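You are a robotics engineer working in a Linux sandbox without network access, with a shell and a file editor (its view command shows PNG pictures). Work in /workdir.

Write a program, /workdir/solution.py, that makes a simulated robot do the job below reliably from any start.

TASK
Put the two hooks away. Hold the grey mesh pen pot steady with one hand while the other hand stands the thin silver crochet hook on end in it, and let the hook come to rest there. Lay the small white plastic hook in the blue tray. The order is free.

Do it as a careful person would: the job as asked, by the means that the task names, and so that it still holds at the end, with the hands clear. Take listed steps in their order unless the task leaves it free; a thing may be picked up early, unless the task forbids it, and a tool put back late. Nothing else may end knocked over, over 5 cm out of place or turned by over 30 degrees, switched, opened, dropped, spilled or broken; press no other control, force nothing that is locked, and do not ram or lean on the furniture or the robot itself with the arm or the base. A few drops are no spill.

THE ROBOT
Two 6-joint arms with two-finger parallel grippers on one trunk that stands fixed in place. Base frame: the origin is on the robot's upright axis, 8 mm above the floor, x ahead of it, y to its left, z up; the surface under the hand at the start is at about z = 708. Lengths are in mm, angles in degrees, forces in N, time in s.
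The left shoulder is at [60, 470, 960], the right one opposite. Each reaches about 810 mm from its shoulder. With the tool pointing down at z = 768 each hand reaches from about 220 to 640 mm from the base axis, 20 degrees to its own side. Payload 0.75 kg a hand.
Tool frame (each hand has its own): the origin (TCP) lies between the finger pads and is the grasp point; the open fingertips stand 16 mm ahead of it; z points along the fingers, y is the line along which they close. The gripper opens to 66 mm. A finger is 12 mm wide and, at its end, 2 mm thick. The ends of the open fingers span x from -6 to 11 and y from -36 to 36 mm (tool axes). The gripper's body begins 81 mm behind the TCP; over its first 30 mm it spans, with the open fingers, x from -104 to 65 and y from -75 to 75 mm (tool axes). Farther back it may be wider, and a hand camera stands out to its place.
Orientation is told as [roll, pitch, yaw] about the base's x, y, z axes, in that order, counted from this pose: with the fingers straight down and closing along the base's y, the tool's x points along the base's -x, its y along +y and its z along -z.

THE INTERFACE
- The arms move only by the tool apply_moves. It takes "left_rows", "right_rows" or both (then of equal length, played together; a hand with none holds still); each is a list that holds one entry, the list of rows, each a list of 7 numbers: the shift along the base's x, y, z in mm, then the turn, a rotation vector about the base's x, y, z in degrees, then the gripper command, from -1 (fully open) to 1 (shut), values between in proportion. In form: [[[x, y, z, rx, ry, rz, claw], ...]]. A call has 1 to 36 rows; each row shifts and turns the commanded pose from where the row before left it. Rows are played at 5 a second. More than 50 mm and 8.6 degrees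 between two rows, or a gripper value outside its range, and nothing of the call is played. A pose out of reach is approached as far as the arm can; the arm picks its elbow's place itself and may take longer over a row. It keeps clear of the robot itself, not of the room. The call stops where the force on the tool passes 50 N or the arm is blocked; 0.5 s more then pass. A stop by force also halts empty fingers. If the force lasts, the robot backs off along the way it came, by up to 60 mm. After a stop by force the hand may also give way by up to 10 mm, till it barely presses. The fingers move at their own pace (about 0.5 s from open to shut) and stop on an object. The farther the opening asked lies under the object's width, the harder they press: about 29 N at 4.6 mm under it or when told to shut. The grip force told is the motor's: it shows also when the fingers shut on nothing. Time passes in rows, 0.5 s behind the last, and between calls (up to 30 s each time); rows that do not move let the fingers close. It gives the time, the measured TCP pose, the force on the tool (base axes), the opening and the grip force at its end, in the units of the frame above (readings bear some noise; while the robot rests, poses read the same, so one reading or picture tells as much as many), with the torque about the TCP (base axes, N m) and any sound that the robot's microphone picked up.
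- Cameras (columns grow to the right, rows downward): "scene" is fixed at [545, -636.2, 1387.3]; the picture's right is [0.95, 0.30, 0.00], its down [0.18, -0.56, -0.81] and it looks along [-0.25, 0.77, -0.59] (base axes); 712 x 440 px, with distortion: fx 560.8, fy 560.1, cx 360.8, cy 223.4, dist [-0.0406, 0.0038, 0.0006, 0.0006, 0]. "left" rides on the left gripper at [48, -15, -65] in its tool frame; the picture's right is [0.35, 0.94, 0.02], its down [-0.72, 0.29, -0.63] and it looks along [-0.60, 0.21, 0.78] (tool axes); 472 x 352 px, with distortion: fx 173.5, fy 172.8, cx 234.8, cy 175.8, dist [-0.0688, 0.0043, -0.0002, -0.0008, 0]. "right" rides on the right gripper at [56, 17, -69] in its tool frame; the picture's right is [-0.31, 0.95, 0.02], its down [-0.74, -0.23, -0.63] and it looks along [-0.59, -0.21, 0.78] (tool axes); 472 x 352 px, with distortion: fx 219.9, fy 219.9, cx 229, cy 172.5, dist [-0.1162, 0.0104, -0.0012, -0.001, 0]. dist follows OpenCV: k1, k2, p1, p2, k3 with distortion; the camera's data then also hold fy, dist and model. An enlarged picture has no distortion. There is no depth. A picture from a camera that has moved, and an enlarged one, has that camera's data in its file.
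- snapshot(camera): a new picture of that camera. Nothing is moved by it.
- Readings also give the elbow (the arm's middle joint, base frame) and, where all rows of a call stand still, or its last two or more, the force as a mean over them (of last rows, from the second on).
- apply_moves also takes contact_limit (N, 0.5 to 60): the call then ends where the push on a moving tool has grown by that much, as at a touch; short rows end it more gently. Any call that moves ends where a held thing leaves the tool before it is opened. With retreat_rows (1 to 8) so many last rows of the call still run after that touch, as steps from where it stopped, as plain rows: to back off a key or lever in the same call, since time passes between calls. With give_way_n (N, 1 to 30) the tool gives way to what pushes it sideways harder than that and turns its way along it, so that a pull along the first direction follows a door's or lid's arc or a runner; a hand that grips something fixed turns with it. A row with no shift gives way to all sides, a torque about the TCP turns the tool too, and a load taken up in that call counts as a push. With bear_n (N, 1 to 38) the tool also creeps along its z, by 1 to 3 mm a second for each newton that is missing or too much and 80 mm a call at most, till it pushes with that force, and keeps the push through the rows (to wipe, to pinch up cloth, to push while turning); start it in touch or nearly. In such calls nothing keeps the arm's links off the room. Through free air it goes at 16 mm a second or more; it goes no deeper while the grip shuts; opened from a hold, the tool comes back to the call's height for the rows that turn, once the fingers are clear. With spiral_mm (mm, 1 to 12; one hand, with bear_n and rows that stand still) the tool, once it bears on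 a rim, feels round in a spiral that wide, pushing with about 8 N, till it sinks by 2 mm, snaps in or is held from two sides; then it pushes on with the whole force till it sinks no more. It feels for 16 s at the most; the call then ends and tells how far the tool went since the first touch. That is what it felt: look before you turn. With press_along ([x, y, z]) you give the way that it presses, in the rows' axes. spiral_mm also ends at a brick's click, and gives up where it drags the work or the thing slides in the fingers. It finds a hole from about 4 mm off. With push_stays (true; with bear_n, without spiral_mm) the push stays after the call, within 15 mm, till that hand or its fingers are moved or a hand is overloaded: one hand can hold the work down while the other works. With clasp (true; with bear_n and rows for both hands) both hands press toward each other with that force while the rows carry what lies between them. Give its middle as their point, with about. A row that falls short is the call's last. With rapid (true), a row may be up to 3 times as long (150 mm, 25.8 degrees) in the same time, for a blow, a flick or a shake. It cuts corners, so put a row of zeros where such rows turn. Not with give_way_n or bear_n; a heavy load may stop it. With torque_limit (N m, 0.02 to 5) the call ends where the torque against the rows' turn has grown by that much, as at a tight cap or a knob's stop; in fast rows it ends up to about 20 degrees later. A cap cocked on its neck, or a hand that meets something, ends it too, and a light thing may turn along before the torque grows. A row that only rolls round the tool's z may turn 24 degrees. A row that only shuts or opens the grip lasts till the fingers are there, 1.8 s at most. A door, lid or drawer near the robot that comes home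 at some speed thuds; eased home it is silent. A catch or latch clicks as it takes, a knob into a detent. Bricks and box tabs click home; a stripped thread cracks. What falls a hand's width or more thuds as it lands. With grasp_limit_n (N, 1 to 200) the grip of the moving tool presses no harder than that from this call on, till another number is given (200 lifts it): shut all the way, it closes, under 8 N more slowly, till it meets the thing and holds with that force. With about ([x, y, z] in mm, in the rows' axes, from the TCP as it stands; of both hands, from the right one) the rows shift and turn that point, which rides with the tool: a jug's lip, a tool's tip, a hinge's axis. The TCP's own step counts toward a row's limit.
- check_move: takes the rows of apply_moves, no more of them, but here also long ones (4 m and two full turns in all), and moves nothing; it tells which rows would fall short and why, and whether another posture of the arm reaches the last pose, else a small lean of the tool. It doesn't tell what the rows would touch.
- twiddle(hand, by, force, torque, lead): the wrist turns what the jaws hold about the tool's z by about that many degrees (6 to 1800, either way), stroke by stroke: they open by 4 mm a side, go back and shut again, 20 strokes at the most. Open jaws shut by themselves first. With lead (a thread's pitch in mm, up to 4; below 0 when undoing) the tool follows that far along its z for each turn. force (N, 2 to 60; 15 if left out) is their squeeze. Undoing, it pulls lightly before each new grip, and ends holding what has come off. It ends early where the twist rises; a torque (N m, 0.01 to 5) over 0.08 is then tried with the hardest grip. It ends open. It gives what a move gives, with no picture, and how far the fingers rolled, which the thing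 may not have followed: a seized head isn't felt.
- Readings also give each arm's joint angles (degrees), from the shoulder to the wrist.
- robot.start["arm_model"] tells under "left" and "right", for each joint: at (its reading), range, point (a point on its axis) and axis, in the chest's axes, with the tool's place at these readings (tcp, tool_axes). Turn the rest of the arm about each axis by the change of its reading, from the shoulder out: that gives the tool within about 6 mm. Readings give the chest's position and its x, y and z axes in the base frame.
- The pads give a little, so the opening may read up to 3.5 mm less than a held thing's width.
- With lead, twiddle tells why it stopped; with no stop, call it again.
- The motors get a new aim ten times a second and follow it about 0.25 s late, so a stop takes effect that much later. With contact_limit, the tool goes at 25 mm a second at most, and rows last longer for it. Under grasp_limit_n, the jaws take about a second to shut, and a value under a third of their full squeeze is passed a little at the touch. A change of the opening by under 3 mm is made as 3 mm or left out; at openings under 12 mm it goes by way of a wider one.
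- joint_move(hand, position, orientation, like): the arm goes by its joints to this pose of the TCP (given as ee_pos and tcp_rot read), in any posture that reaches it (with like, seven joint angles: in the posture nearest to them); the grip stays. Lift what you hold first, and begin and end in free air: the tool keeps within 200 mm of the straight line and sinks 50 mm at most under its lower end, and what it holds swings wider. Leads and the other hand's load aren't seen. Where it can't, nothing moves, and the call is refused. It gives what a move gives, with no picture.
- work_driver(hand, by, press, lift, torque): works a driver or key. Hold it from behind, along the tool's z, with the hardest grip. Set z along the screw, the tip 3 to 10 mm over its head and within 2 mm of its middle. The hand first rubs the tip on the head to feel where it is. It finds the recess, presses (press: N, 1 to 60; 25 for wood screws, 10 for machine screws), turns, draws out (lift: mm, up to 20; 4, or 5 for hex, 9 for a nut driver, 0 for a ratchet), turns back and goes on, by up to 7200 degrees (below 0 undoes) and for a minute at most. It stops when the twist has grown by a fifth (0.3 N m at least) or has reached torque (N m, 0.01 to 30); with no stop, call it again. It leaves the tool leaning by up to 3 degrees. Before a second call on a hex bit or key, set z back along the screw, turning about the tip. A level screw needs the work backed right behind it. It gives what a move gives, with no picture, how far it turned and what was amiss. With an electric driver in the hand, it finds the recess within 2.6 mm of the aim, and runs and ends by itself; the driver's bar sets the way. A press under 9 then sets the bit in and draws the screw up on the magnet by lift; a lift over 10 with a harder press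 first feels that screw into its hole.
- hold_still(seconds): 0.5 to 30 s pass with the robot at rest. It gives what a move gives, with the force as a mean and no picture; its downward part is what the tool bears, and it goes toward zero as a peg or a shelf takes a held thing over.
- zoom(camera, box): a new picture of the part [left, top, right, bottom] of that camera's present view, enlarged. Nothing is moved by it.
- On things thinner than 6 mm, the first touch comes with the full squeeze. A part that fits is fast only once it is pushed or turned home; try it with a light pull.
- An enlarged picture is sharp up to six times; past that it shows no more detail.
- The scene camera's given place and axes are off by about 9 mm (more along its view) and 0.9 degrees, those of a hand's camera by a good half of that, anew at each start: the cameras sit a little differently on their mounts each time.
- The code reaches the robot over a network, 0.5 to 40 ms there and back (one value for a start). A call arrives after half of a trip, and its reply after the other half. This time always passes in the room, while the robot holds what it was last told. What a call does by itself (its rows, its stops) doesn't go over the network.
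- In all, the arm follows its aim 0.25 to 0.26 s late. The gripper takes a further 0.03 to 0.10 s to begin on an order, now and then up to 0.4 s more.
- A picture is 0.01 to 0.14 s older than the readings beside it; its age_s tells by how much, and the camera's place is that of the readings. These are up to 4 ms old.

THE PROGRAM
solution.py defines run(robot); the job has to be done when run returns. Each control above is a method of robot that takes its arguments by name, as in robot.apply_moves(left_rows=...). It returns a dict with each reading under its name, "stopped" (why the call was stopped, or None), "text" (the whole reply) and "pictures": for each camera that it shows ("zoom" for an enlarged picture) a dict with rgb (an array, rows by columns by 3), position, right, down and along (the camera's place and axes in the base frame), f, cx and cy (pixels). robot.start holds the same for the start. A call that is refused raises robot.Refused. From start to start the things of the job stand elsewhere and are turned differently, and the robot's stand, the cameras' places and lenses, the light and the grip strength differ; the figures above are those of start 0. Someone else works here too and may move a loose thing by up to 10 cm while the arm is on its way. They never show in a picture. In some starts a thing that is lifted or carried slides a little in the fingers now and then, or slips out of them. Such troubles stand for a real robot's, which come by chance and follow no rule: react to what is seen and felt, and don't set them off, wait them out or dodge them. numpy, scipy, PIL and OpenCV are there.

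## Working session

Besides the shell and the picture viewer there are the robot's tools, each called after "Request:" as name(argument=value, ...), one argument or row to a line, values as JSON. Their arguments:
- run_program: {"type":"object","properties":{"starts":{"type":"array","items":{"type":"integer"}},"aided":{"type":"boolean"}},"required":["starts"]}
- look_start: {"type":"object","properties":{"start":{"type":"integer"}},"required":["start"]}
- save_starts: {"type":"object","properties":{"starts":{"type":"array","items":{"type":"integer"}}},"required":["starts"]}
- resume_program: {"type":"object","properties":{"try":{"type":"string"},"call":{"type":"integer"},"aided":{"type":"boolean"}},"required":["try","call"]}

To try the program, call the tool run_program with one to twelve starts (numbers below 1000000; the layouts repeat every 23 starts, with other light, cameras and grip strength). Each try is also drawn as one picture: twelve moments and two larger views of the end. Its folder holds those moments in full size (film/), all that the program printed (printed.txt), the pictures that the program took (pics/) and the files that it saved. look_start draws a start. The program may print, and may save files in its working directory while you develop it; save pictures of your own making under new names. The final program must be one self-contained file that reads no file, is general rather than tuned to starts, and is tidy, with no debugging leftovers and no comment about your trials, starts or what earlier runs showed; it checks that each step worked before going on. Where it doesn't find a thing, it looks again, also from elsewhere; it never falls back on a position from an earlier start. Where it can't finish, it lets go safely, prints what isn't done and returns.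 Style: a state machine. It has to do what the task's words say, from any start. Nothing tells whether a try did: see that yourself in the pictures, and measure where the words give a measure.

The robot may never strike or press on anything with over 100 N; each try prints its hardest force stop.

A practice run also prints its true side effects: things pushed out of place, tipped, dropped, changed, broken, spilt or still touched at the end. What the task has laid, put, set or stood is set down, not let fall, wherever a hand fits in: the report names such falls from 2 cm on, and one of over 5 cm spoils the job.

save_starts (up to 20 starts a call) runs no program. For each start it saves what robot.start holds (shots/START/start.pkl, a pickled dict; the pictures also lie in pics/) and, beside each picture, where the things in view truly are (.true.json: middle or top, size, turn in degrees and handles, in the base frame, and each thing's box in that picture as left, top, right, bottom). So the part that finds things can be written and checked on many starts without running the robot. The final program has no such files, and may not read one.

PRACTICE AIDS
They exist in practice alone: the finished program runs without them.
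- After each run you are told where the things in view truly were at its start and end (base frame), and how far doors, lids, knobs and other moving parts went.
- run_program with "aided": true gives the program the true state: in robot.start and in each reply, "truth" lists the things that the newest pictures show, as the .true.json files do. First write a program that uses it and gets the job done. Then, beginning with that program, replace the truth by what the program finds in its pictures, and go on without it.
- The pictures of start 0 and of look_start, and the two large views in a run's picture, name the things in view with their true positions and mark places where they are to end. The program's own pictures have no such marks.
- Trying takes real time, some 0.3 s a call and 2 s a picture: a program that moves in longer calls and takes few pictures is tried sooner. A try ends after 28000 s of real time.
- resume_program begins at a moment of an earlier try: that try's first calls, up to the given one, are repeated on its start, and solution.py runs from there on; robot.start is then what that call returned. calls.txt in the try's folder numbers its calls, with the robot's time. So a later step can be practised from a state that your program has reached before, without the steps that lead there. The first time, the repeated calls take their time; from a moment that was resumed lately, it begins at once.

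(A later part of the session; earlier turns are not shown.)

```bash
cd /workdir/dev && cat src/85_scout.py src/90_job.py
```

```text
# --------------------------------------------------------------------------------------
# Keeping track of the things
# --------------------------------------------------------------------------------------

LIKELY, CONFIRMED, SURE = 0.33, 0.45, 0.5  # scores of a find
WORKSPACE = np.array([420.0, 100.0, 800.0])  # where to look as long as nothing has been seen


class Scout:
    """Looks for the things, from the scene camera and with both hands, and notes their places."""

    def __init__(self, eyes, room):
        self.eyes, self.arms, self.room = eyes, eyes.arms, room
        self.tray = None
        self.things = {}
        self.places = {}  # where each thing last stood on the table itself
        self.misses = []  # finds that a close look did not bear out
        self.postures = {side: [arm.q] for side, arm in self.arms.items()}
        room.fence_off(WORKSPACE[2] + TALLEST)

    @property
    def middle(self):
        return self.tray.place if self.tray else WORKSPACE

    def work_area(self, step):
        places = places_round(self.middle, 490, step)
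        away = np.min([np.linalg.norm((places - at)[:, :2], axis=1) for at in SHOULDER.values()], 0)
        return places[(places[:, 0] > 190) & (places[:, 0] < 720) & (away < 760)]

    def note(self, thing):
        self.things[type(thing)] = thing
        self.room.put(thing)
        if not self.tray.contains(thing.centre) and thing.bottom < self.middle[2] + 2:
            self.places[type(thing)] = thing.centre
        return thing

    def forget(self, kind):
        self.things.pop(kind, None)
        self.room.solids.pop(kind.NAME, None)

    def note_tray(self, tray):
        self.tray = tray
        self.room.lay_table(tray)

    def work_places(self):
        return [self.tray.place, *self.places.values()]

    def park(self, *arms):
        sight_lines = self.eyes.sight_lines(self.work_area(70))
        for arm in arms:
            arm.travel(parking_pose(arm, sight_lines, max(self.middle[2] + 200, 960)))
            if arm.claw > -1:
                arm.grip(FULL_GAP)

    def overlook(self, arm, target):
        """Bring a hand camera to a new place high above the target. Tells whether it got there."""
        try:
            self.postures[arm.side].append(overlooking_pose(arm, target, self.postures[arm.side]))
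            arm.travel(self.postures[arm.side][-1])
        except NoWay:
            return False
        arm.rest()
        return True

    def outlooks(self):
        """Cameras to search from, one after the other; the hands' are brought into place."""
        yield "scene"
        for side, aside in (("left", 170), ("right", -170), ("left", 300), ("left", 0)):
            if self.overlook(self.arms[side], self.middle + [-40, aside, 0]):
                yield side
                self.park(self.arms[side])

    def sight_tray(self, camera, margin):
        """Add a picture of the tray to the calibration. Tells whether the tray showed."""
        calibration = self.eyes.calibration
        view = self.eyes.zoom(camera, calibration.tray.hull_points(), margin)
        tray, outline = spot_tray(view, calibration.tray, 130)
        if tray is not None:
            calibration.add(view, outline)
            self.note_tray(calibration.tray)
            doubt = 50 if len(calibration.sightings) == 1 else 0
            self.room.fence_off(self.middle[2] + TALLEST + doubt)
        return tray is not None

    def follow_tray(self, camera):
        """Look whether the tray is still at its place, or near. Tells whether it was seen."""
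        view = self.eyes.zoom(camera, cube(self.tray.place, np.array([150, 150, 0])))
        tray = spot_tray(view, self.tray, 130)[0]
        if tray is not None:
            self.note_tray(tray)
        return tray is not None

    def find(self, kind, edges, places, stances):
        sizes = [self.things[Pot].size] if Pot in self.things else np.arange(82, 118, 4)
        return kind.search(edges, places, sizes, stances, grow=kind is Pot)

    def examine(self, camera, thing, reach):
        """The best find of the thing's kind near it, in an enlarged picture."""
        spread = np.linalg.norm((thing.corners - thing.centre)[:, :2], axis=1).max() + reach + 12
        ring = thing.centre + spread * Pot.AROUND
        half = UP * (thing.centre[2] - thing.bottom)
        view = self.eyes.zoom(camera, np.vstack([ring - half, ring + half]))
        places = places_round(np.array([*thing.centre[:2], self.middle[2]]), reach)
        finds = self.find(type(thing), Edges(view), places, len(thing.STANCES))
        return finds[0] if finds else thing.moved(np.zeros(7))

    def trust(self, find):
        return find.score - 0.15 * sum(np.linalg.norm(find.centre - miss.centre) < 20
                                       for miss in self.misses if type(miss) is type(find))

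    def search(self, kinds):
        """Find these kinds of things on the table, from as many outlooks as it takes."""
        trust = dict.fromkeys(kinds, LIKELY)

        def consider(find):
            if self.trust(find) > trust[type(find)]:
                trust[type(find)] = self.trust(find)
                self.note(find)

        tray_seen = False
        for camera in self.outlooks():
            tray_seen = tray_seen or self.follow_tray(camera)
            edges = None
            for kind in kinds:
                if trust[kind] < SURE and kind in self.things:
                    consider(self.examine(camera, self.things[kind], 15))
                for stances in sorted({1, len(kind.STANCES)}):
                    if trust[kind] < SURE:
                        edges = edges or Edges(self.eyes.panorama(camera, self.work_area(40)))
                        for find in distinct(self.find(kind, edges, self.work_area(3), stances))[:3]:
                            consider(self.examine(camera, find, 6))
            if tray_seen and all(value >= SURE for value in trust.values()):
                break
        for kind in kinds:
            if trust[kind] <= LIKELY:
                self.forget(kind)

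    def confirm(self, arm, kind, near):
        """Look at a thing closely with the hand, from a posture not far from near."""
        thing = self.things[kind]
        look = looking_poses(arm, thing.centre, 230.0, near).best(f"to look at the {kind.NAME}")
        arm.travel(arm.joints(look.tcp, look.axes))
        arm.rest()
        find = self.examine(arm.side, thing, 24)
        if find.score < CONFIRMED:
            self.misses.append(thing)
            raise Setback(f"the {kind.NAME} is not where it was seen")
        return self.note(find)

    def last_look(self, arm, kind):
        """The thing as the hand sees it from just above, where parts of it are out of sight."""
        thing = self.things[kind]
        edges = Edges(self.eyes.zoom(arm.side, thing.corners, 8 * DEG))
        find = thing.fitted([edges], self.middle[2], grow=False)
        outline = find.local_outline(edges.view)
        seen = arm.sees(edges.view, find.placed(outline[0]))
        find.score = find.match(edges, 0.7, outline)[0, seen].sum() / max(seen.sum(), len(seen) / 4)
        if find.score < LIKELY:
            raise Setback(f"the {kind.NAME} is no longer under the hand")
        return self.note(find)

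    def rod_in_pot(self, arm):
        pot = self.confirm(arm, Pot, arm.q)
        self.eyes.zoom("scene", pot.corners, 2 * DEG)
        self.park(arm)
        return True


def distinct(finds):
    """The finds that are nearly as good as the best and have no better one close by."""
    return [find for k, find in enumerate(finds) if find.score > finds[0].score - 0.15
            and all(np.linalg.norm(find.centre - better.centre) > 30 for better in finds[:k])]


# --------------------------------------------------------------------------------------
# The job
# --------------------------------------------------------------------------------------

class State(enum.Enum):
    FIND_TRAY = enum.auto()
    CALIBRATE = enum.auto()
    SURVEY = enum.auto()
    CHOOSE = enum.auto()
    PICK_WHITE_HOOK = enum.auto()
    LAY_WHITE_HOOK = enum.auto()
    FETCH_POT = enum.auto()
    HOLD_POT = enum.auto()
    PICK_CROCHET_HOOK = enum.auto()
    STAND_CROCHET_HOOK = enum.auto()
    RELEASE_POT = enum.auto()
    RETURN_POT = enum.auto()
    RECOVER = enum.auto()
    GIVE_UP = enum.auto()
    DONE = enum.auto()


class Job:
    """The state machine: each state is a method that does its step and returns the next state."""
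    GOALS = {WhiteHook: "the white hook does not lie in the blue tray",
             CrochetHook: "the crochet hook does not stand in the pen pot"}

    def __init__(self, robot):
        self.link, self.calibration, self.room = Link(robot), Calibration(robot.start), Room()
        self.hands = [Hand(side, self.link, self.calibration, self.room) for side in ("right", "left")]
        self.hands[0].other, self.hands[1].other = self.hands[::-1]
        self.eyes = Eyes(self.link, self.calibration, {hand.side: hand for hand in self.hands})
        self.scout = Scout(self.eyes, self.room)
        self.things = self.scout.things
        self.worker = self.hands[1]
        self.overviews = []
        self.calibrated = False
        self.to_do = set(self.GOALS)
        self.pot_home = None  # where the pot stood, as long as it stands elsewhere
        self.setbacks = []

    def run(self):
        state = State.FIND_TRAY
        while state is not State.DONE:
            try:
                state = getattr(self, state.name.lower())()
            except Setback as setback:
                self.setbacks.append(str(setback))
                hopeless = len(self.setbacks) > 14 or self.setbacks.count(str(setback)) > 4
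                state = State.GIVE_UP if hopeless else State.RECOVER

    def find_tray(self):
        self.calibration.sightings.clear()
        self.scout.park(*self.hands)
        for camera in self.scout.outlooks():
            tray = self.calibration.tray = search_tray(self.eyes.whole(camera))[0]
            if tray is not None and self.scout.sight_tray(camera, 2 * DEG):
                return State.CALIBRATE
        raise Setback("the blue tray was not found")

    def calibrate(self):
        for hand in self.hands:
            sighted = 0
            for _ in range(9):
                if sighted < 5 and self.scout.overlook(hand, self.scout.tray.place):
                    self.overviews.append(self.eyes.whole(hand.side))
                    self.calibration.add_fingers(self.overviews[-1])
                    sighted += self.scout.sight_tray(hand.side, (14 if sighted == 0 else 6) * DEG)
            self.scout.park(hand)
            if sighted < 2:
                raise Setback(f"the {hand.side} hand could not see the tray")
        self.scout.sight_tray("scene", 6 * DEG)
        if self.calibration.worst_misfit() > 4:
            raise Setback("the pictures of the tray do not agree")
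        self.calibrated = True
        return State.SURVEY

    def survey(self):
        """See where the things are and what is left to do."""
        self.scout.park(self.worker, self.worker.other)
        self.scout.search([Pot, WhiteHook] + [CrochetHook] * (CrochetHook in self.to_do))
        self.room.map_clutter([self.calibration.place(view) for view in self.overviews],
                              self.scout.tray.place[2], self.scout.work_places())
        if CrochetHook not in self.to_do and not self.rod_stands():
            self.to_do.add(CrochetHook)
            raise Setback("the crochet hook is not seen in the pot")
        hook = self.things.get(WhiteHook)
        if hook is not None and self.scout.tray.contains(hook.corners).all():
            self.to_do.discard(WhiteHook)
        else:
            self.to_do.add(WhiteHook)
        return State.CHOOSE

    def rod_stands(self):
        return Pot in self.things and self.scout.rod_in_pot(self.nearest_first(Pot)[0])

    def nearest_first(self, kind):
        place = self.things[kind].centre
        return sorted(self.hands, key=lambda hand: np.linalg.norm(place - SHOULDER[hand.side]))

    def choose(self):
        """Choose the next part of the job that can be done, and the hand that does it."""
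        pot, rod, hook = map(self.things.get, (Pot, CrochetHook, WhiteHook))
        if WhiteHook in self.to_do and hook:
            for hand in self.nearest_first(WhiteHook):
                if plan_white_hook(hand, hook, self.scout.tray).possible:
                    self.worker = hand
                    return State.PICK_WHITE_HOOK
        if CrochetHook in self.to_do and rod and pot:
            for hand in self.nearest_first(CrochetHook):
                if plan_hold(hand.other, rod, pot).possible:
                    self.worker = hand
                    return State.HOLD_POT
            if any(rod_grasps(hand, rod).possible for hand in self.hands):
                return State.FETCH_POT
        if self.pot_home is not None and pot:
            return State.RETURN_POT
        if self.to_do:
            raise Setback("a thing was not found or is out of reach")
        return State.DONE

    def reach_for(self, hand, kind, plan, height):
        """Bring the open hand over a thing, looking at it on the way. Returns the grasp."""
        purpose = f"to grasp the {kind.NAME}"
        grasp = plan(self.things[kind]).best(purpose)
        thing = self.scout.confirm(hand, kind, hand.joints(grasp.tcp + UP * height, grasp.axes))
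        grasp = plan(thing).best(purpose)
        hand.bring_over(grasp, height)
        seen = self.scout.last_look(hand, kind)
        swing = seen.axes @ thing.axes.T
        grasp.tcp, grasp.axes = seen.centre + swing @ (grasp.tcp - thing.centre), swing @ grasp.axes
        hand.grip(grasp.gap)
        hand.settle(grasp.tcp + UP * (height - 12), grasp.axes)
        return grasp

    def pick_white_hook(self):
        hand, tray = self.worker, self.scout.tray
        grasp = self.reach_for(hand, WhiteHook, lambda hook: plan_white_hook(hand, hook, tray), 45)
        hand.settle(grasp.tcp, grasp.axes, step=6)
        hand.close_on(self.things[WhiteHook], 20)
        hand.lift(tray.top - tray.place[2] + 14)
        return State.LAY_WHITE_HOOK

    def lay_white_hook(self):
        hand = self.worker
        for _ in range(4):
            tray = self.scout.tray
            pose = laying_poses(hand, hand.grasp, hand.thing, tray).best("to lay the white hook down")
            hand.bring_over(pose, tray.top - tray.floor[2] + 14, margin=8)
            if not (self.scout.follow_tray(hand.side) or self.scout.follow_tray("scene")):
                break
            if np.linalg.norm(self.scout.tray.place - tray.place) < 8:
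                self.scout.note(hand.set_down(pose))
                hand.rise(55)
                return State.SURVEY
        raise Setback("the tray is not under the hand")

    def hold_pot(self):
        hand, rod = self.worker.other, self.things[CrochetHook]
        grasp = self.reach_for(hand, Pot, lambda pot: plan_hold(hand, rod, pot), 35)
        hand.settle(grasp.tcp, grasp.axes, step=6)
        hand.close_on(self.things[Pot], 7)
        return State.PICK_CROCHET_HOOK

    def pick_crochet_hook(self):
        hand, holder = self.worker, self.worker.other

        def plan(rod):
            grasps, costs = plan_rod(hand, rod, holder.thing, [holder.balls(holder.q)])
            return Poses(grasps.tcp, grasps.axes, grasps.gap, costs[0])

        grasp = self.reach_for(hand, CrochetHook, plan, 35)
        if not hand.touch_down(grasp.tcp, grasp.axes):
            raise Setback("the fingers did not meet the table")
        hand.close_on(self.things[CrochetHook], 200)
        hand.lift(35)
        return State.STAND_CROCHET_HOOK

    def stand_crochet_hook(self):
        hand, holder = self.worker, self.worker.other
        height = holder.thing.size + OVER_RIM
        stands = standing_poses(hand, hand.held, holder.thing)
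        stands.cost += stands.crowding(hand, [holder.balls(holder.q)], height, hand.load)[0]
        pose = stands.best("to stand the crochet hook in the pot")
        hand.bring_over(pose, height)
        holder.check_hold()
        self.scout.note(hand.set_down(pose))
        self.link.call("hold_still", seconds=1)
        tcp, axes = hand.pose
        hand.glide(tcp + 25 * (UP - axes[:, 2]), axes, step=6)
        self.link.call("hold_still", seconds=3)
        self.to_do.remove(CrochetHook)
        return State.RELEASE_POT

    def release_pot(self):
        self.scout.park(self.worker)
        self.worker.other.let_go()
        self.worker.other.rise(45)
        return State.SURVEY

    def fetch_pot(self):
        pot, rod = self.things[Pot], self.things[CrochetHook]
        holder = self.nearest_first(CrochetHook)[1]
        place = place_for_pot(holder, rod, pot, self.scout.bare_places(self.nearest_first(Pot)[0]))
        home = self.move_pot(place)
        if self.pot_home is None:
            self.pot_home = home
        return State.SURVEY

    def return_pot(self):
        if np.linalg.norm(self.things[Pot].centre - self.pot_home) > 20:
            self.move_pot(self.pot_home)
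            return State.SURVEY
        self.pot_home = None
        return State.CHOOSE

    def move_pot(self, place):
        raise Setback("not written")

    def free_hand(self, hand):
        """Put back what the hand still carries, open it and lift it clear."""
        if hand.holds and len(hand.load):
            hand.bring_over(hand.grasp, 35)
            self.scout.note(hand.set_down(hand.grasp))
        hand.let_go()
        if self.calibrated and self.room.clearance(hand.balls(hand.q), ("unmapped",)) < 20:
            hand.rise(45)

    def recover(self):
        for hand in self.hands:
            hand.failures.append(hand.q)
        self.free_hand(self.worker)
        self.scout.park(self.worker)
        self.free_hand(self.worker.other)
        return State.SURVEY if self.calibrated else State.FIND_TRAY

    def give_up(self):
        for hand in (self.worker, self.worker.other):
            for step in (self.free_hand, Hand.let_go, self.scout.park):
                with contextlib.suppress(Setback):
                    step(hand)
        undone = [goal for kind, goal in self.GOALS.items() if kind in self.to_do]
        undone += ["the pen pot is not back at its place"] * (self.pot_home is not None)
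        print(f"Not done: {'; '.join(undone) or 'the last check'}. Reason: {self.setbacks[-1]}.")
        return State.DONE


def run(robot):
    Job(robot).run()
```

```bash
cd /workdir/dev && cat src/25_edges.py src/30_tray.py src/40_things.py
```

```text
def slopes(image):
    return np.stack([cv2.Sobel(image, -1, 1, 0), cv2.Sobel(image, -1, 0, 1)], -1) / 8


def doubled(v):
    """Unit vectors at twice the angle, so that opposite directions count as one."""
    x, y = np.moveaxis(unit(v), -1, 0)
    return np.stack([x * x - y * y, 2 * x * y], -1)


def points_on(lines, spacing):
    """Evenly spread points on these lines (pairs of ends), and the lines' directions there."""
    points, directions = [], []
    for a, b in lines:
        count = max(round(np.linalg.norm(b - a) / spacing), 1)
        points.append(a + np.outer((np.arange(count) + 0.5) / count, b - a))
        directions.append(np.tile(unit(b - a), (count, 1)))
    return np.vstack(points), np.vstack(directions)


def climb(score, start, steps):
    """The values near start at which the score is highest."""
    simplex = np.vstack([np.zeros(len(start)), np.eye(len(start))])
    fit = minimize(lambda v: -score(start + v * steps), simplex[0], method="Nelder-Mead",
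                   options={"initial_simplex": simplex, "xatol": 0.05, "fatol": 1e-3})
    return start + fit.x * steps


class Edges:
    """The sharp edges of a view with their directions, and where table and tray are bare."""

    def __init__(self, view):
        self.view = view
        light = np.log(view.rgb.mean(-1) + 12)
        slope = slopes(blur(light, 1.0))
        sharp = np.maximum(((slope - slopes(blur(light, 3.0))) * unit(slope)).sum(-1), 0)
        colours = view.colours()
        self.pale = np.float32((colours[..., 1] < 0.2) & (colours[..., 2] > 0.4))
        usual = cv2.medianBlur(np.uint8(np.minimum(sharp * 2e4, 255)), 61) / 2e4
        grain = np.clip(2.5 * usual, 0.003, 0.011).astype(np.float32)
        x, y = np.moveaxis(slope * 4000, -1, 0).astype(np.int16, order="C")
        thin = cv2.Canny(x, y, 1, 1, L2gradient=True) > 0
        weight = thin * sharp ** 3 / (sharp ** 3 + grain ** 3)
        self.lines = (-doubled(slope) * weight[..., None]).astype(np.float32)
        strong = cv2.dilate(np.float32(thin & (sharp > np.maximum(1.7 * grain, 0.011))), None)
        self.marked = blur(np.maximum(strong, 1 - self.pale - tinted(colours, *TRAY_HUES)), 1.5)
        self.blurred = {}

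    def match(self, points, directions, tolerance, shifts=np.zeros((1, 3))):
        """For each shift of these points: how well each lies, within the tolerance (mm), on an
        edge of its direction."""
        view, middle = self.view, shifts.mean(0)
        pixels = tolerance * view.pixels_per_mm(points.mean(0) + middle)
        sigma = 2 ** (round(2 * np.log2(np.clip(pixels, 1, 16))) / 2)
        if sigma not in self.blurred:
            self.blurred[sigma] = blur(self.lines, sigma) * np.float32(2.5 * sigma)
        way = doubled(view.project(points + middle + directions) - view.project(points + middle))
        found = sample(self.blurred[sigma], view.project(points, shifts))
        return np.tanh(1.5 * np.einsum("snk,nk->sn", found, way.astype(np.float32)))

    def clutter(self, points, shifts=np.zeros((1, 3))):
        """For each shift of these points: the share of them that do not show bare ground."""
        return sample(self.marked, self.view.project(points, shifts), outside=1).mean(1)


# --------------------------------------------------------------------------------------
# The tray, and the calibration of arms and cameras on it
# --------------------------------------------------------------------------------------

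class Tray:
    """Place of the middle of its underside, yaw, length and its slight lean about x and y."""
    WIDTH, HEIGHT, CORNER, FLOOR = 0.769, 0.208, 0.061, 0.023  # shares of its length
    USUAL_LENGTH = 127.0

    def __init__(self, values):
        self.values = np.array(values, float)
        self.place, self.yaw, self.length = self.values[:3], values[3], values[4]
        self.axes = rotation([values[5], values[6], 0]) @ turn("z", self.yaw)
        self.half = np.array([0.5, self.WIDTH / 2]) * self.length
        self.floor = self.place + UP * self.FLOOR * self.length
        self.top = self.place[2] + self.HEIGHT * self.length

    def contains(self, points):
        return (np.abs((points - self.place) @ self.axes)[..., :2] < self.half).all(-1)

    def hull_points(self):
        angles = np.concatenate([np.linspace(0.001, 0.999, 6) + k for k in range(4)]) * np.pi / 2
        out = level(angles)
        corners = np.sign(out) * [0.5 - self.CORNER, self.WIDTH / 2 - self.CORNER, 0]
        rings = [corners + out * (self.CORNER - inset) + UP * z
                 for inset, z in ((0.012, 0), (0, 0.015), (0, self.HEIGHT - 0.008),
                                  (0.006, self.HEIGHT))]
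        return self.place + self.length * np.concatenate(rings) @ self.axes.T

    def misfit(self, view, outline):
        """How far each outline point lies outside of the tray's picture, and which way."""
        uv = view.project(self.hull_points())
        hull = uv[cv2.convexHull(uv.astype(np.float32), returnPoints=False)[:, 0]]
        normals = unit(np.roll(hull, -1, 0) - hull)[:, ::-1] * [1, -1]
        beyond = outline @ normals.T - (hull * normals).sum(1)
        return beyond.max(1), normals[beyond.argmax(1)]


def blue_patches(view):
    """The convex outlines of the tray-coloured patches, the largest first."""
    mask = tinted(view.colours(), *TRAY_HUES).astype(np.uint8)
    mask = cv2.morphologyEx(mask, cv2.MORPH_OPEN, np.ones((3, 3), np.uint8))
    contours = cv2.findContours(mask, cv2.RETR_EXTERNAL, cv2.CHAIN_APPROX_SIMPLE)[0]
    contours = sorted((c for c in contours if cv2.contourArea(c) > 150),
                      key=cv2.contourArea, reverse=True)
    return [cv2.convexHull(c)[:, 0].astype(np.float32) for c in contours]


def trace_outline(view, patch, count=90):
    """Exact points on a blue patch's edge, but for where something dark hides it."""
    loop = np.vstack([patch, patch[:1]])
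    way = np.concatenate([[0], np.cumsum(np.linalg.norm(np.diff(loop, axis=0), axis=1))])
    at = np.linspace(0, way[-1], count, endpoint=False)
    points = np.column_stack([np.interp(at, way, loop[:, k]) for k in (0, 1)])
    normals = unit(np.roll(points, -1, 0) - np.roll(points, 1, 0))[:, ::-1] * [1, -1]
    steps = np.arange(-5, 5.1, 0.25)
    across = sample(blur(view.rgb, 0.7), points[:, None] + normals[:, None] * steps[:, None])
    blue = across[..., 2] - across[..., 0]
    inner, outer = blue[:, 6:10].mean(1), blue[:, -6:].mean(1)
    share = np.clip((blue - outer[:, None]) / np.maximum(inner - outer, 1)[:, None], 0, 1)
    edge = steps[8] + 0.25 * ((share[:, 8:] > 0.5).sum(1) - 0.5)
    clear = ((inner - outer > 15) & (across[:, -1, 0] > across[:, 8, 0] + 15)
             & view.shows(points, 6))
    return (points + normals * edge[:, None])[clear]


def tray_from_patch(view, patch, z):
    """The tray on a table at height z that best fills the patch, and its misfit in mm."""
    rim = view.at_height(patch, z + Tray.HEIGHT * Tray.USUAL_LENGTH / 2)
    (x, y), (a, b), angle = cv2.minAreaRect(rim[:, :2].astype(np.float32))
    outline = trace_outline(view, patch)
    if len(outline) < 35:
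        return None, np.inf

    def tray(v):
        return Tray([v[0], v[1], z, v[2], v[3], 0, 0])

    fits = [least_squares(lambda v: tray(v).misfit(view, outline)[0],
                          [x, y, (angle + quarter) * DEG, max(a, b) * 0.92],
                          x_scale=[1, 1, 0.02, 1], loss="soft_l1", max_nfev=20)
            for quarter in (0, 90)]
    best = min(fits, key=lambda fit: fit.cost)
    return tray(best.x), np.abs(best.fun).mean() / view.pixels_per_mm(tray(best.x).place)


def spot_tray(view, expected, within):
    """The tray and its outline in this view, if it shows near where it is expected."""
    for patch in blue_patches(view)[:4]:
        if np.linalg.norm(view.at_height(patch.mean(0), expected.top)[:2]
                          - expected.place[:2]) < within + 40:
            tray, misfit = tray_from_patch(view, patch, expected.place[2])
            if misfit < 3 and abs(tray.length / expected.length - 1) < 0.25:
                return tray, trace_outline(view, patch)
    return None, None


def search_tray(view):
    """The tray and its outline when nothing but its shape and usual size are known."""
    found = []
    for patch in blue_patches(view)[:6]:
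        tray, misfit = tray_from_patch(view, patch, view.position[2] - 400)
        if tray is not None:
            scale = Tray.USUAL_LENGTH / tray.length
            place = view.position + (tray.place - view.position) * scale
            if 150 < place[0] < 850 and abs(place[1]) < 800 and 550 < place[2] < 980:
                found.append((misfit * scale, Tray([*place, tray.yaw, Tray.USUAL_LENGTH, 0, 0]),
                              trace_outline(view, patch)))
    found = [entry for entry in found if entry[0] < 2]
    return min(found, key=lambda entry: entry[0])[1:] if found else (None, None)


def lens_place(view, position, axes):
    """The true place of a hand camera near the given one (tool frame), told by the open
    fingertips in its view; None if they don't stand out."""
    corners = np.array([(12.9, 42.8, -2), (8.6, 36.3, 16), (8.6, 33, 16), (0.2, 33, 16),
                        (-7.8, 35, -4)])
    outline = points_on([corners[[k, k + 1]] * [1, side, 1]
                         for side in (1, -1) for k in (0, 2, 2, 3)], 1.5)
    view = copy.copy(view)
    view.rgb, view.position, view.axes = np.clip(view.rgb, 50, 130), position, axes
    edges = Edges(view)
    shifts = np.column_stack(choices(*[np.arange(-18, 19, 2.0)] * 3))
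    shift = shifts[edges.match(*outline, 1.5, shifts).mean(1).argmax()]
    for tolerance in (1.0, 0.6):
        shift = climb(lambda v: edges.match(*outline, tolerance, v[None]).mean(), shift, np.ones(3))
    return position - shift if edges.match(*outline, 0.5, shift[None]).mean() > 0.77 else None


class Calibration:
    """The errors of the joint readings and of the cameras' places, fitted together with the
    tray to its outlines in pictures from many sides. The tray gives the table's height."""
    MOUNT = {"scene": slice(0, 6), "left": slice(6, 12), "right": slice(12, 18)}
    JOINTS = {"left": slice(18, 24), "right": slice(24, 30)}
    SHIFT = {"left": slice(30, 33), "right": slice(33, 36)}
    SPREAD = np.array([8, 8, 10] + [0.7 * DEG] * 3 + ([5] * 3 + [0.4 * DEG] * 3) * 2
                      + [angle * DEG for angle in (0.8, 0.5, 0.6, 2.5, 2, 2.5)] * 2 + [3] * 6)

    def __init__(self, start):
        self.errors = np.zeros(36)
        self.sightings = []
        self.tray = None
        self.mounts, self.lenses, self.first_q = {}, {}, {}
        self.shifts = {side: np.zeros(3) for side in SHOULDER}  # of each arm as a whole
        for side in SHOULDER:
            tcp, axes = read_pose(start, side)
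            self.first_q[side] = inverse(side, tcp, axes)
            view = View(side, start["pictures"][side])
            self.mounts[side] = axes.T @ (view.position - tcp), axes.T @ view.axes
            self.add_fingers(view)

    def add_fingers(self, view):
        if view.camera not in self.lenses:
            lens = lens_place(view, *self.mounts[view.camera])
            if lens is not None:
                self.lenses[view.camera] = lens

    def joint_errors(self, side):
        return self.errors[self.JOINTS[side]]

    def mount(self, side):
        """The hand camera's place and axes in the tool frame."""
        return self.shifted(side, *self.mounts[side])

    def shifted(self, camera, position, axes):
        error = self.errors[self.MOUNT[camera]]
        return position + axes @ error[:3], axes @ rotation(error[3:])

    def place(self, view):
        """Give the view its camera's true place."""
        position, axes = view.as_told
        if view.camera in SHOULDER:
            offset, lean = self.mounts[view.camera]
            tool = axes @ lean.T
            q = inverse(view.camera, position - tool @ offset, tool)
            tcp, tool = forward(view.camera, q + self.joint_errors(view.camera))[2:]
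            position, axes = tcp + self.shifts[view.camera] + tool @ offset, tool @ lean
        view.position, view.axes = self.shifted(view.camera, position, axes)
        return view

    def residuals(self, values):
        self.errors, self.tray = values[:36], Tray(values[36:])
        for side, q in self.first_q.items():
            told, true = forward(side, np.stack([q, q + self.joint_errors(side)]))[2]
            self.shifts[side] = told - true + self.errors[self.SHIFT[side]]
        parts = [self.errors / self.SPREAD, [(self.tray.length - Tray.USUAL_LENGTH) / 10],
                 values[-2:] / (0.7 * DEG)]
        parts += [(self.mount(side)[0] - lens) / 0.8 for side, lens in self.lenses.items()]
        for view, outline in self.sightings:
            off, normals = self.tray.misfit(self.place(view), outline)
            play = 0.1 * DEG * view.f  # each picture may be shifted by this much as a whole
            shift = np.linalg.solve(normals.T @ normals + np.eye(2) / play ** 2, normals.T @ off)
            parts += [(off - normals @ shift) / 1.5, shift / play]
        return np.concatenate(parts)

    def add(self, view, outline):
        self.sightings.append((view, outline))
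        fit = least_squares(self.residuals, np.concatenate([self.errors, self.tray.values]),
                            x_scale=np.concatenate([self.SPREAD, [9, 9, 9, DEG, 3, DEG, DEG]]),
                            loss="soft_l1", max_nfev=25, ftol=1e-4)
        self.residuals(fit.x)

    def worst_misfit(self):
        """How far the tray's outline is off, in mm, in the picture that fits least."""
        return max(np.abs(self.tray.misfit(view, outline)[0]).mean() / view.pixels_per_mm(self.tray.place)
                   for view, outline in self.sightings)


def read_pose(reading, side):
    """TCP and tool axes as the motors tell them."""
    lean = Rotation.from_euler("xyz", reading[side + "_tcp_rot"], degrees=True).as_matrix()
    return np.array(reading[side + "_ee_pos"], float), lean @ np.diag([-1.0, 1.0, -1.0])


# --------------------------------------------------------------------------------------
# The pot and the hooks, found by the edges of their known shapes
# --------------------------------------------------------------------------------------

class Thing:
    """A thing of known shape, which is given about its own middle in shares of its size."""
    STANCES = [np.eye(3)]  # the ways it can lie, the usual one first
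    YAWS = [0.0]
    CLUTTER_COST = 0.0

    def __init__(self, centre, axes, size):
        self.centre, self.axes, self.size = centre, axes, size
        self.score = 0.0

    @classmethod
    def resting(cls, place, axes, size):
        return cls(place - UP * size * (cls.CORNERS @ axes[2]).min(), axes, size)

    def placed(self, local):
        return self.centre + self.size * np.asarray(local) @ self.axes.T

    def within(self, origin, axes):
        """The same thing, told in the frame with this origin and these axes."""
        return type(self)((self.centre - origin) @ axes, axes.T @ self.axes, self.size)

    def carried(self, grasp, tcp, axes):
        """Where the thing is when the tool that took it in this grasp has this pose."""
        held = self.within(grasp.tcp, grasp.axes)
        return type(self)(tcp + axes @ held.centre, axes @ held.axes, self.size)

    def balls(self):
        return np.column_stack([self.placed(self.BALLS[:, :3]), self.BALLS[:, 3] * self.size])

    @property
    def corners(self):
        return self.placed(self.CORNERS)

    @property
    def bottom(self):
        return self.corners[:, 2].min()

    def local_outline(self, view):
        return self.outline_from((view.position - self.centre) @ self.axes / self.size)

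    def match(self, edges, tolerance, outline=None, shifts=np.zeros((1, 3))):
        points, directions = outline or self.local_outline(edges.view)
        return edges.match(self.placed(points), directions @ self.axes.T, tolerance, shifts)

    def halo(self, view, spacing, margin=9.0):
        """Points that the view shows just outside of the thing."""
        across = np.linalg.svd((view.position - self.centre)[None])[2][1:]
        out = level(np.linspace(0, 2 * np.pi, 13))[:, :2] @ across
        ring = self.corners[(out @ self.corners.T).argmax(1)] + margin * out
        return points_on(zip(ring, ring[1:]), spacing)[0]

    def rate(self, edges):
        """How well the picture shows this shape: pale, with edges of all its directions, and
        standing by itself."""
        outline = self.local_outline(edges.view)
        matches = np.maximum(self.match(edges, 0.7, outline)[0], 0)
        kinds = np.abs(outline[1]).argmax(1)
        weakest = min(matches[kinds == k].mean() for k in np.unique(kinds))
        pale = sample(edges.pale, edges.view.project(self.placed(outline[0]))).mean()
        clutter = edges.clutter(self.halo(edges.view, 3.0))[0]
        unusual = len(self.STANCES) > 1 and self.axes[2, 2] < 0.9
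        return (0.65 * matches.mean() + 0.35 * weakest - 0.06 * unusual
                - self.CLUTTER_COST * (np.sqrt(clutter) + 1 - pale))

    def moved(self, change):
        """The thing shifted (3 values), turned (3) and grown (1)."""
        return type(self)(self.centre + change[:3], rotation(change[3:6]) @ self.axes,
                          self.size * (1 + change[6]))

    def fitted(self, pictures, table=None, grow=True):
        """The thing moved onto its edges in these pictures. With the table's height it stays
        on the table; without, it may also rise and lean."""
        ways = np.diag([2, 2, 2, 3 * DEG, 3 * DEG, 3 * DEG, 0.03])
        free = table is None
        ways[6, 2] = 0 if free else 0.03 * (self.centre[2] - self.bottom)
        ways = ways[[True, True, free, free, free, len(self.YAWS) > 1, grow]]
        thing = self.moved(np.eye(7)[2] * (0 if free else table - self.bottom))
        near = np.column_stack(choices(np.arange(-6.0, 7), np.arange(-6.0, 7), [0.0]))
        thing.centre += near[sum(thing.match(edges, 1.0, shifts=near).mean(1)
                                 for edges in pictures).argmax()]
        for tolerance in (1.4, 0.8):
            outlines = [thing.local_outline(edges.view) for edges in pictures]

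            def score(values):
                moved = thing.moved(values @ ways)
                return sum(moved.match(edges, tolerance, outline).mean()
                           for edges, outline in zip(pictures, outlines))
            thing = thing.moved(climb(score, np.zeros(len(ways)), tolerance / 2) @ ways)
        thing.score = min(thing.rate(edges) for edges in pictures)
        return thing

    @classmethod
    def search(cls, edges, places, sizes, stances=1, grow=True):
        """The likeliest finds at these places on the table, the best first."""
        view = edges.view
        places = places[view.shows(view.project(places))]
        tiles = np.unique(places[:, :2] // 100, axis=0, return_inverse=True)[1]
        finds = []
        for tile in np.unique(tiles):
            here = places[tiles == tile]
            shifts = here - here.mean(0)
            for stance, yaw, size in itertools.product(cls.STANCES[:stances], cls.YAWS, sizes):
                thing = cls.resting(here.mean(0), turn("z", yaw) @ stance, size)
                scores = (thing.match(edges, 2.0, shifts=shifts).mean(1)
                          - 2 * cls.CLUTTER_COST * edges.clutter(thing.halo(view, 12.0), shifts))
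                thing.centre, thing.score = thing.centre + shifts[scores.argmax()], scores.max()
                finds.append(thing)
        likely = []
        for thing in sorted(finds, key=lambda find: -find.score):
            if sum(np.linalg.norm(thing.centre - other.centre) < 25 for other in likely) < 4 + stances:
                likely.append(thing)
            if len(likely) > 16 + 2 * stances:
                break
        return sorted((thing.fitted([edges], places[0, 2], grow) for thing in likely),
                      key=lambda find: -find.score)


class Pot(Thing):
    """Its size is its height. The hooks come in the same size."""
    NAME = "pen pot"
    RADIUS, WALL, BASE, BORE = 0.41, 0.393, 0.405, 0.38  # radii of rim, mesh, base and inside
    RIM = np.array([0.017, 0.017, 0.034])  # half the width and height of the rim's ring
    FLOOR = 0.04
    AROUND = level(np.arange(0, 360, 10) * DEG)
    CORNERS = np.vstack([AROUND * RADIUS - UP / 2, AROUND * RADIUS + UP / 2])
    BALLS = np.column_stack([CORNERS[::4] * 0.85, np.full(18, 0.08)])

    def outline_from(self, eye):
        tangent = np.cross(UP, self.AROUND)
        rim = self.AROUND * (self.RADIUS - self.RIM[0]) + UP * 0.48
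        aside = unit(np.cross(tangent, eye - rim)) * self.RIM
        front = self.AROUND @ eye > self.RADIUS
        skirt = self.AROUND * self.BORE - UP * 0.41
        passing = skirt + (eye - skirt) * 0.91 / (eye[2] + 0.41)
        inside = np.linalg.norm(passing[:, :2], axis=1) < self.BORE - 0.01
        parts = [(rim + aside, tangent), (rim - aside, tangent), (skirt[inside], tangent[inside]),
                 (self.AROUND[front] * self.BASE - UP / 2, tangent[front])]
        if np.hypot(*eye[:2]) > 1.5 * self.RADIUS:
            half = np.arccos(self.RADIUS / np.hypot(*eye[:2]))
            flanks = level(bearing(eye) + np.array([-half, half])) * self.WALL
            parts.append(points_on(zip(flanks - 0.4 * UP, flanks + 0.4 * UP), 0.1))
        return tuple(map(np.vstack, zip(*parts)))

    @property
    def mouth(self):
        return self.placed(UP / 2)


class CrochetHook(Thing):
    """A rod along x with a flat thumb rest; the head is at the end of greater x."""
    NAME = "crochet hook"
    HALF, RADIUS = 0.635, 0.024
    REST_FROM, REST_TO, REST_HALF_WIDTH = -0.228, 0.04, 0.044
    CORNERS = cube(0, np.array([HALF, RADIUS, RADIUS]))
    BALLS = np.array([(x, 0, 0, 0.03) for x in np.linspace(-0.61, 0.61, 9)])
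    YAWS = np.arange(0, 360, 5) * DEG
    CLUTTER_COST = 0.5

    def outline_from(self, eye):
        along, wide = np.eye(3)[0], np.eye(3)[1] * self.REST_HALF_WIDTH
        aside = unit(np.cross(along, eye)) * self.RADIUS
        rest = np.outer([self.REST_FROM, self.REST_TO], along)
        top = rest + UP * self.RADIUS * np.sign(eye[2])
        lines = [(end - wide, end + wide) for end in top] * 2
        for side in (-1, 1):
            lines += [top + side * wide, (side * aside - along * self.HALF, side * aside + rest[0]),
                      (side * aside + along * self.HALF, side * aside + rest[1])]
            lines += [(side * along * self.HALF - aside, side * along * self.HALF + aside)] * 3
        return points_on(lines, 0.06)


class WhiteHook(Thing):
    """A bracket: a base plate along x with a tall plate at one end and a short one at the other."""
    NAME = "white hook"
    HALF = np.array([0.228, 0.079, 0.15])
    PLATE, SHORT = 0.038, 0.18
    YAWS = np.arange(0, 360, 12) * DEG
    CLUTTER_COST = 0.25
    STANCES = [np.eye(3), *turn("x", np.array([90, -90]) * DEG),
               *turn("y", np.array([90, -90, 164]) * DEG)]
    CORNERS = cube(0, HALF) - np.outer([0, 0, 0, 0, 0, 1, 0, 1], UP) * (2 * HALF[2] - SHORT)
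    BALLS = np.array([(x, 0, z, 0.09) for x in (-0.16, 0, 0.16) for z in (-0.07, 0.07)])

    def outline_from(self, eye):
        (x, y, z), t = self.HALF, self.PLATE
        profile = np.array([(-x, y, -z), (x, y, -z), (x, y, self.SHORT - z), (x - t, y, self.SHORT - z),
                            (x - t, y, t - z), (t - x, y, t - z), (t - x, y, z), (-x, y, z)])
        back = profile * [1, -1, 1]
        points, directions = points_on([*zip(profile, np.roll(profile, 1, 0)), *zip(profile, back),
                                        *zip(back, np.roll(back, 1, 0))], 0.06)
        toward = unit(eye - points) + 1e-9
        seen = np.ones(len(points), bool)
        for low, high in ((0, 4), (0, 6), (1, 3)):
            reach = (np.stack([back[low], profile[high]])[:, None] - points) / toward
            seen &= reach.max(0).min(1) - np.maximum(reach.min(0).max(1), 0) < 1e-3
        return points[seen], directions[seen]

    def pinches(self):
        """Where it can be pinched from above as it lies: place, heading and width."""
        (x, y, z), t = self.HALF, self.PLATE
        tall, base, short = self.placed([(t / 2 - x, 0, 0), (0, 0, t / 2 - z),
                                         (x - t / 2, 0, self.SHORT / 2 - z)])
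        rise = self.axes[2]
        if abs(rise[1]) > 0.7:
            ways = [(base, 2, t), (tall, 0, t)]
        else:
            ways = [(max(tall, base, short, key=lambda plate: plate[2]), 1, 2 * y)]
            ways += [(tall, 0, t)] if rise[2] > 0.7 else []
        return [(plate, bearing(self.axes[:, k]) + np.pi / 2, width * self.size)
                for plate, k, width in ways]
```

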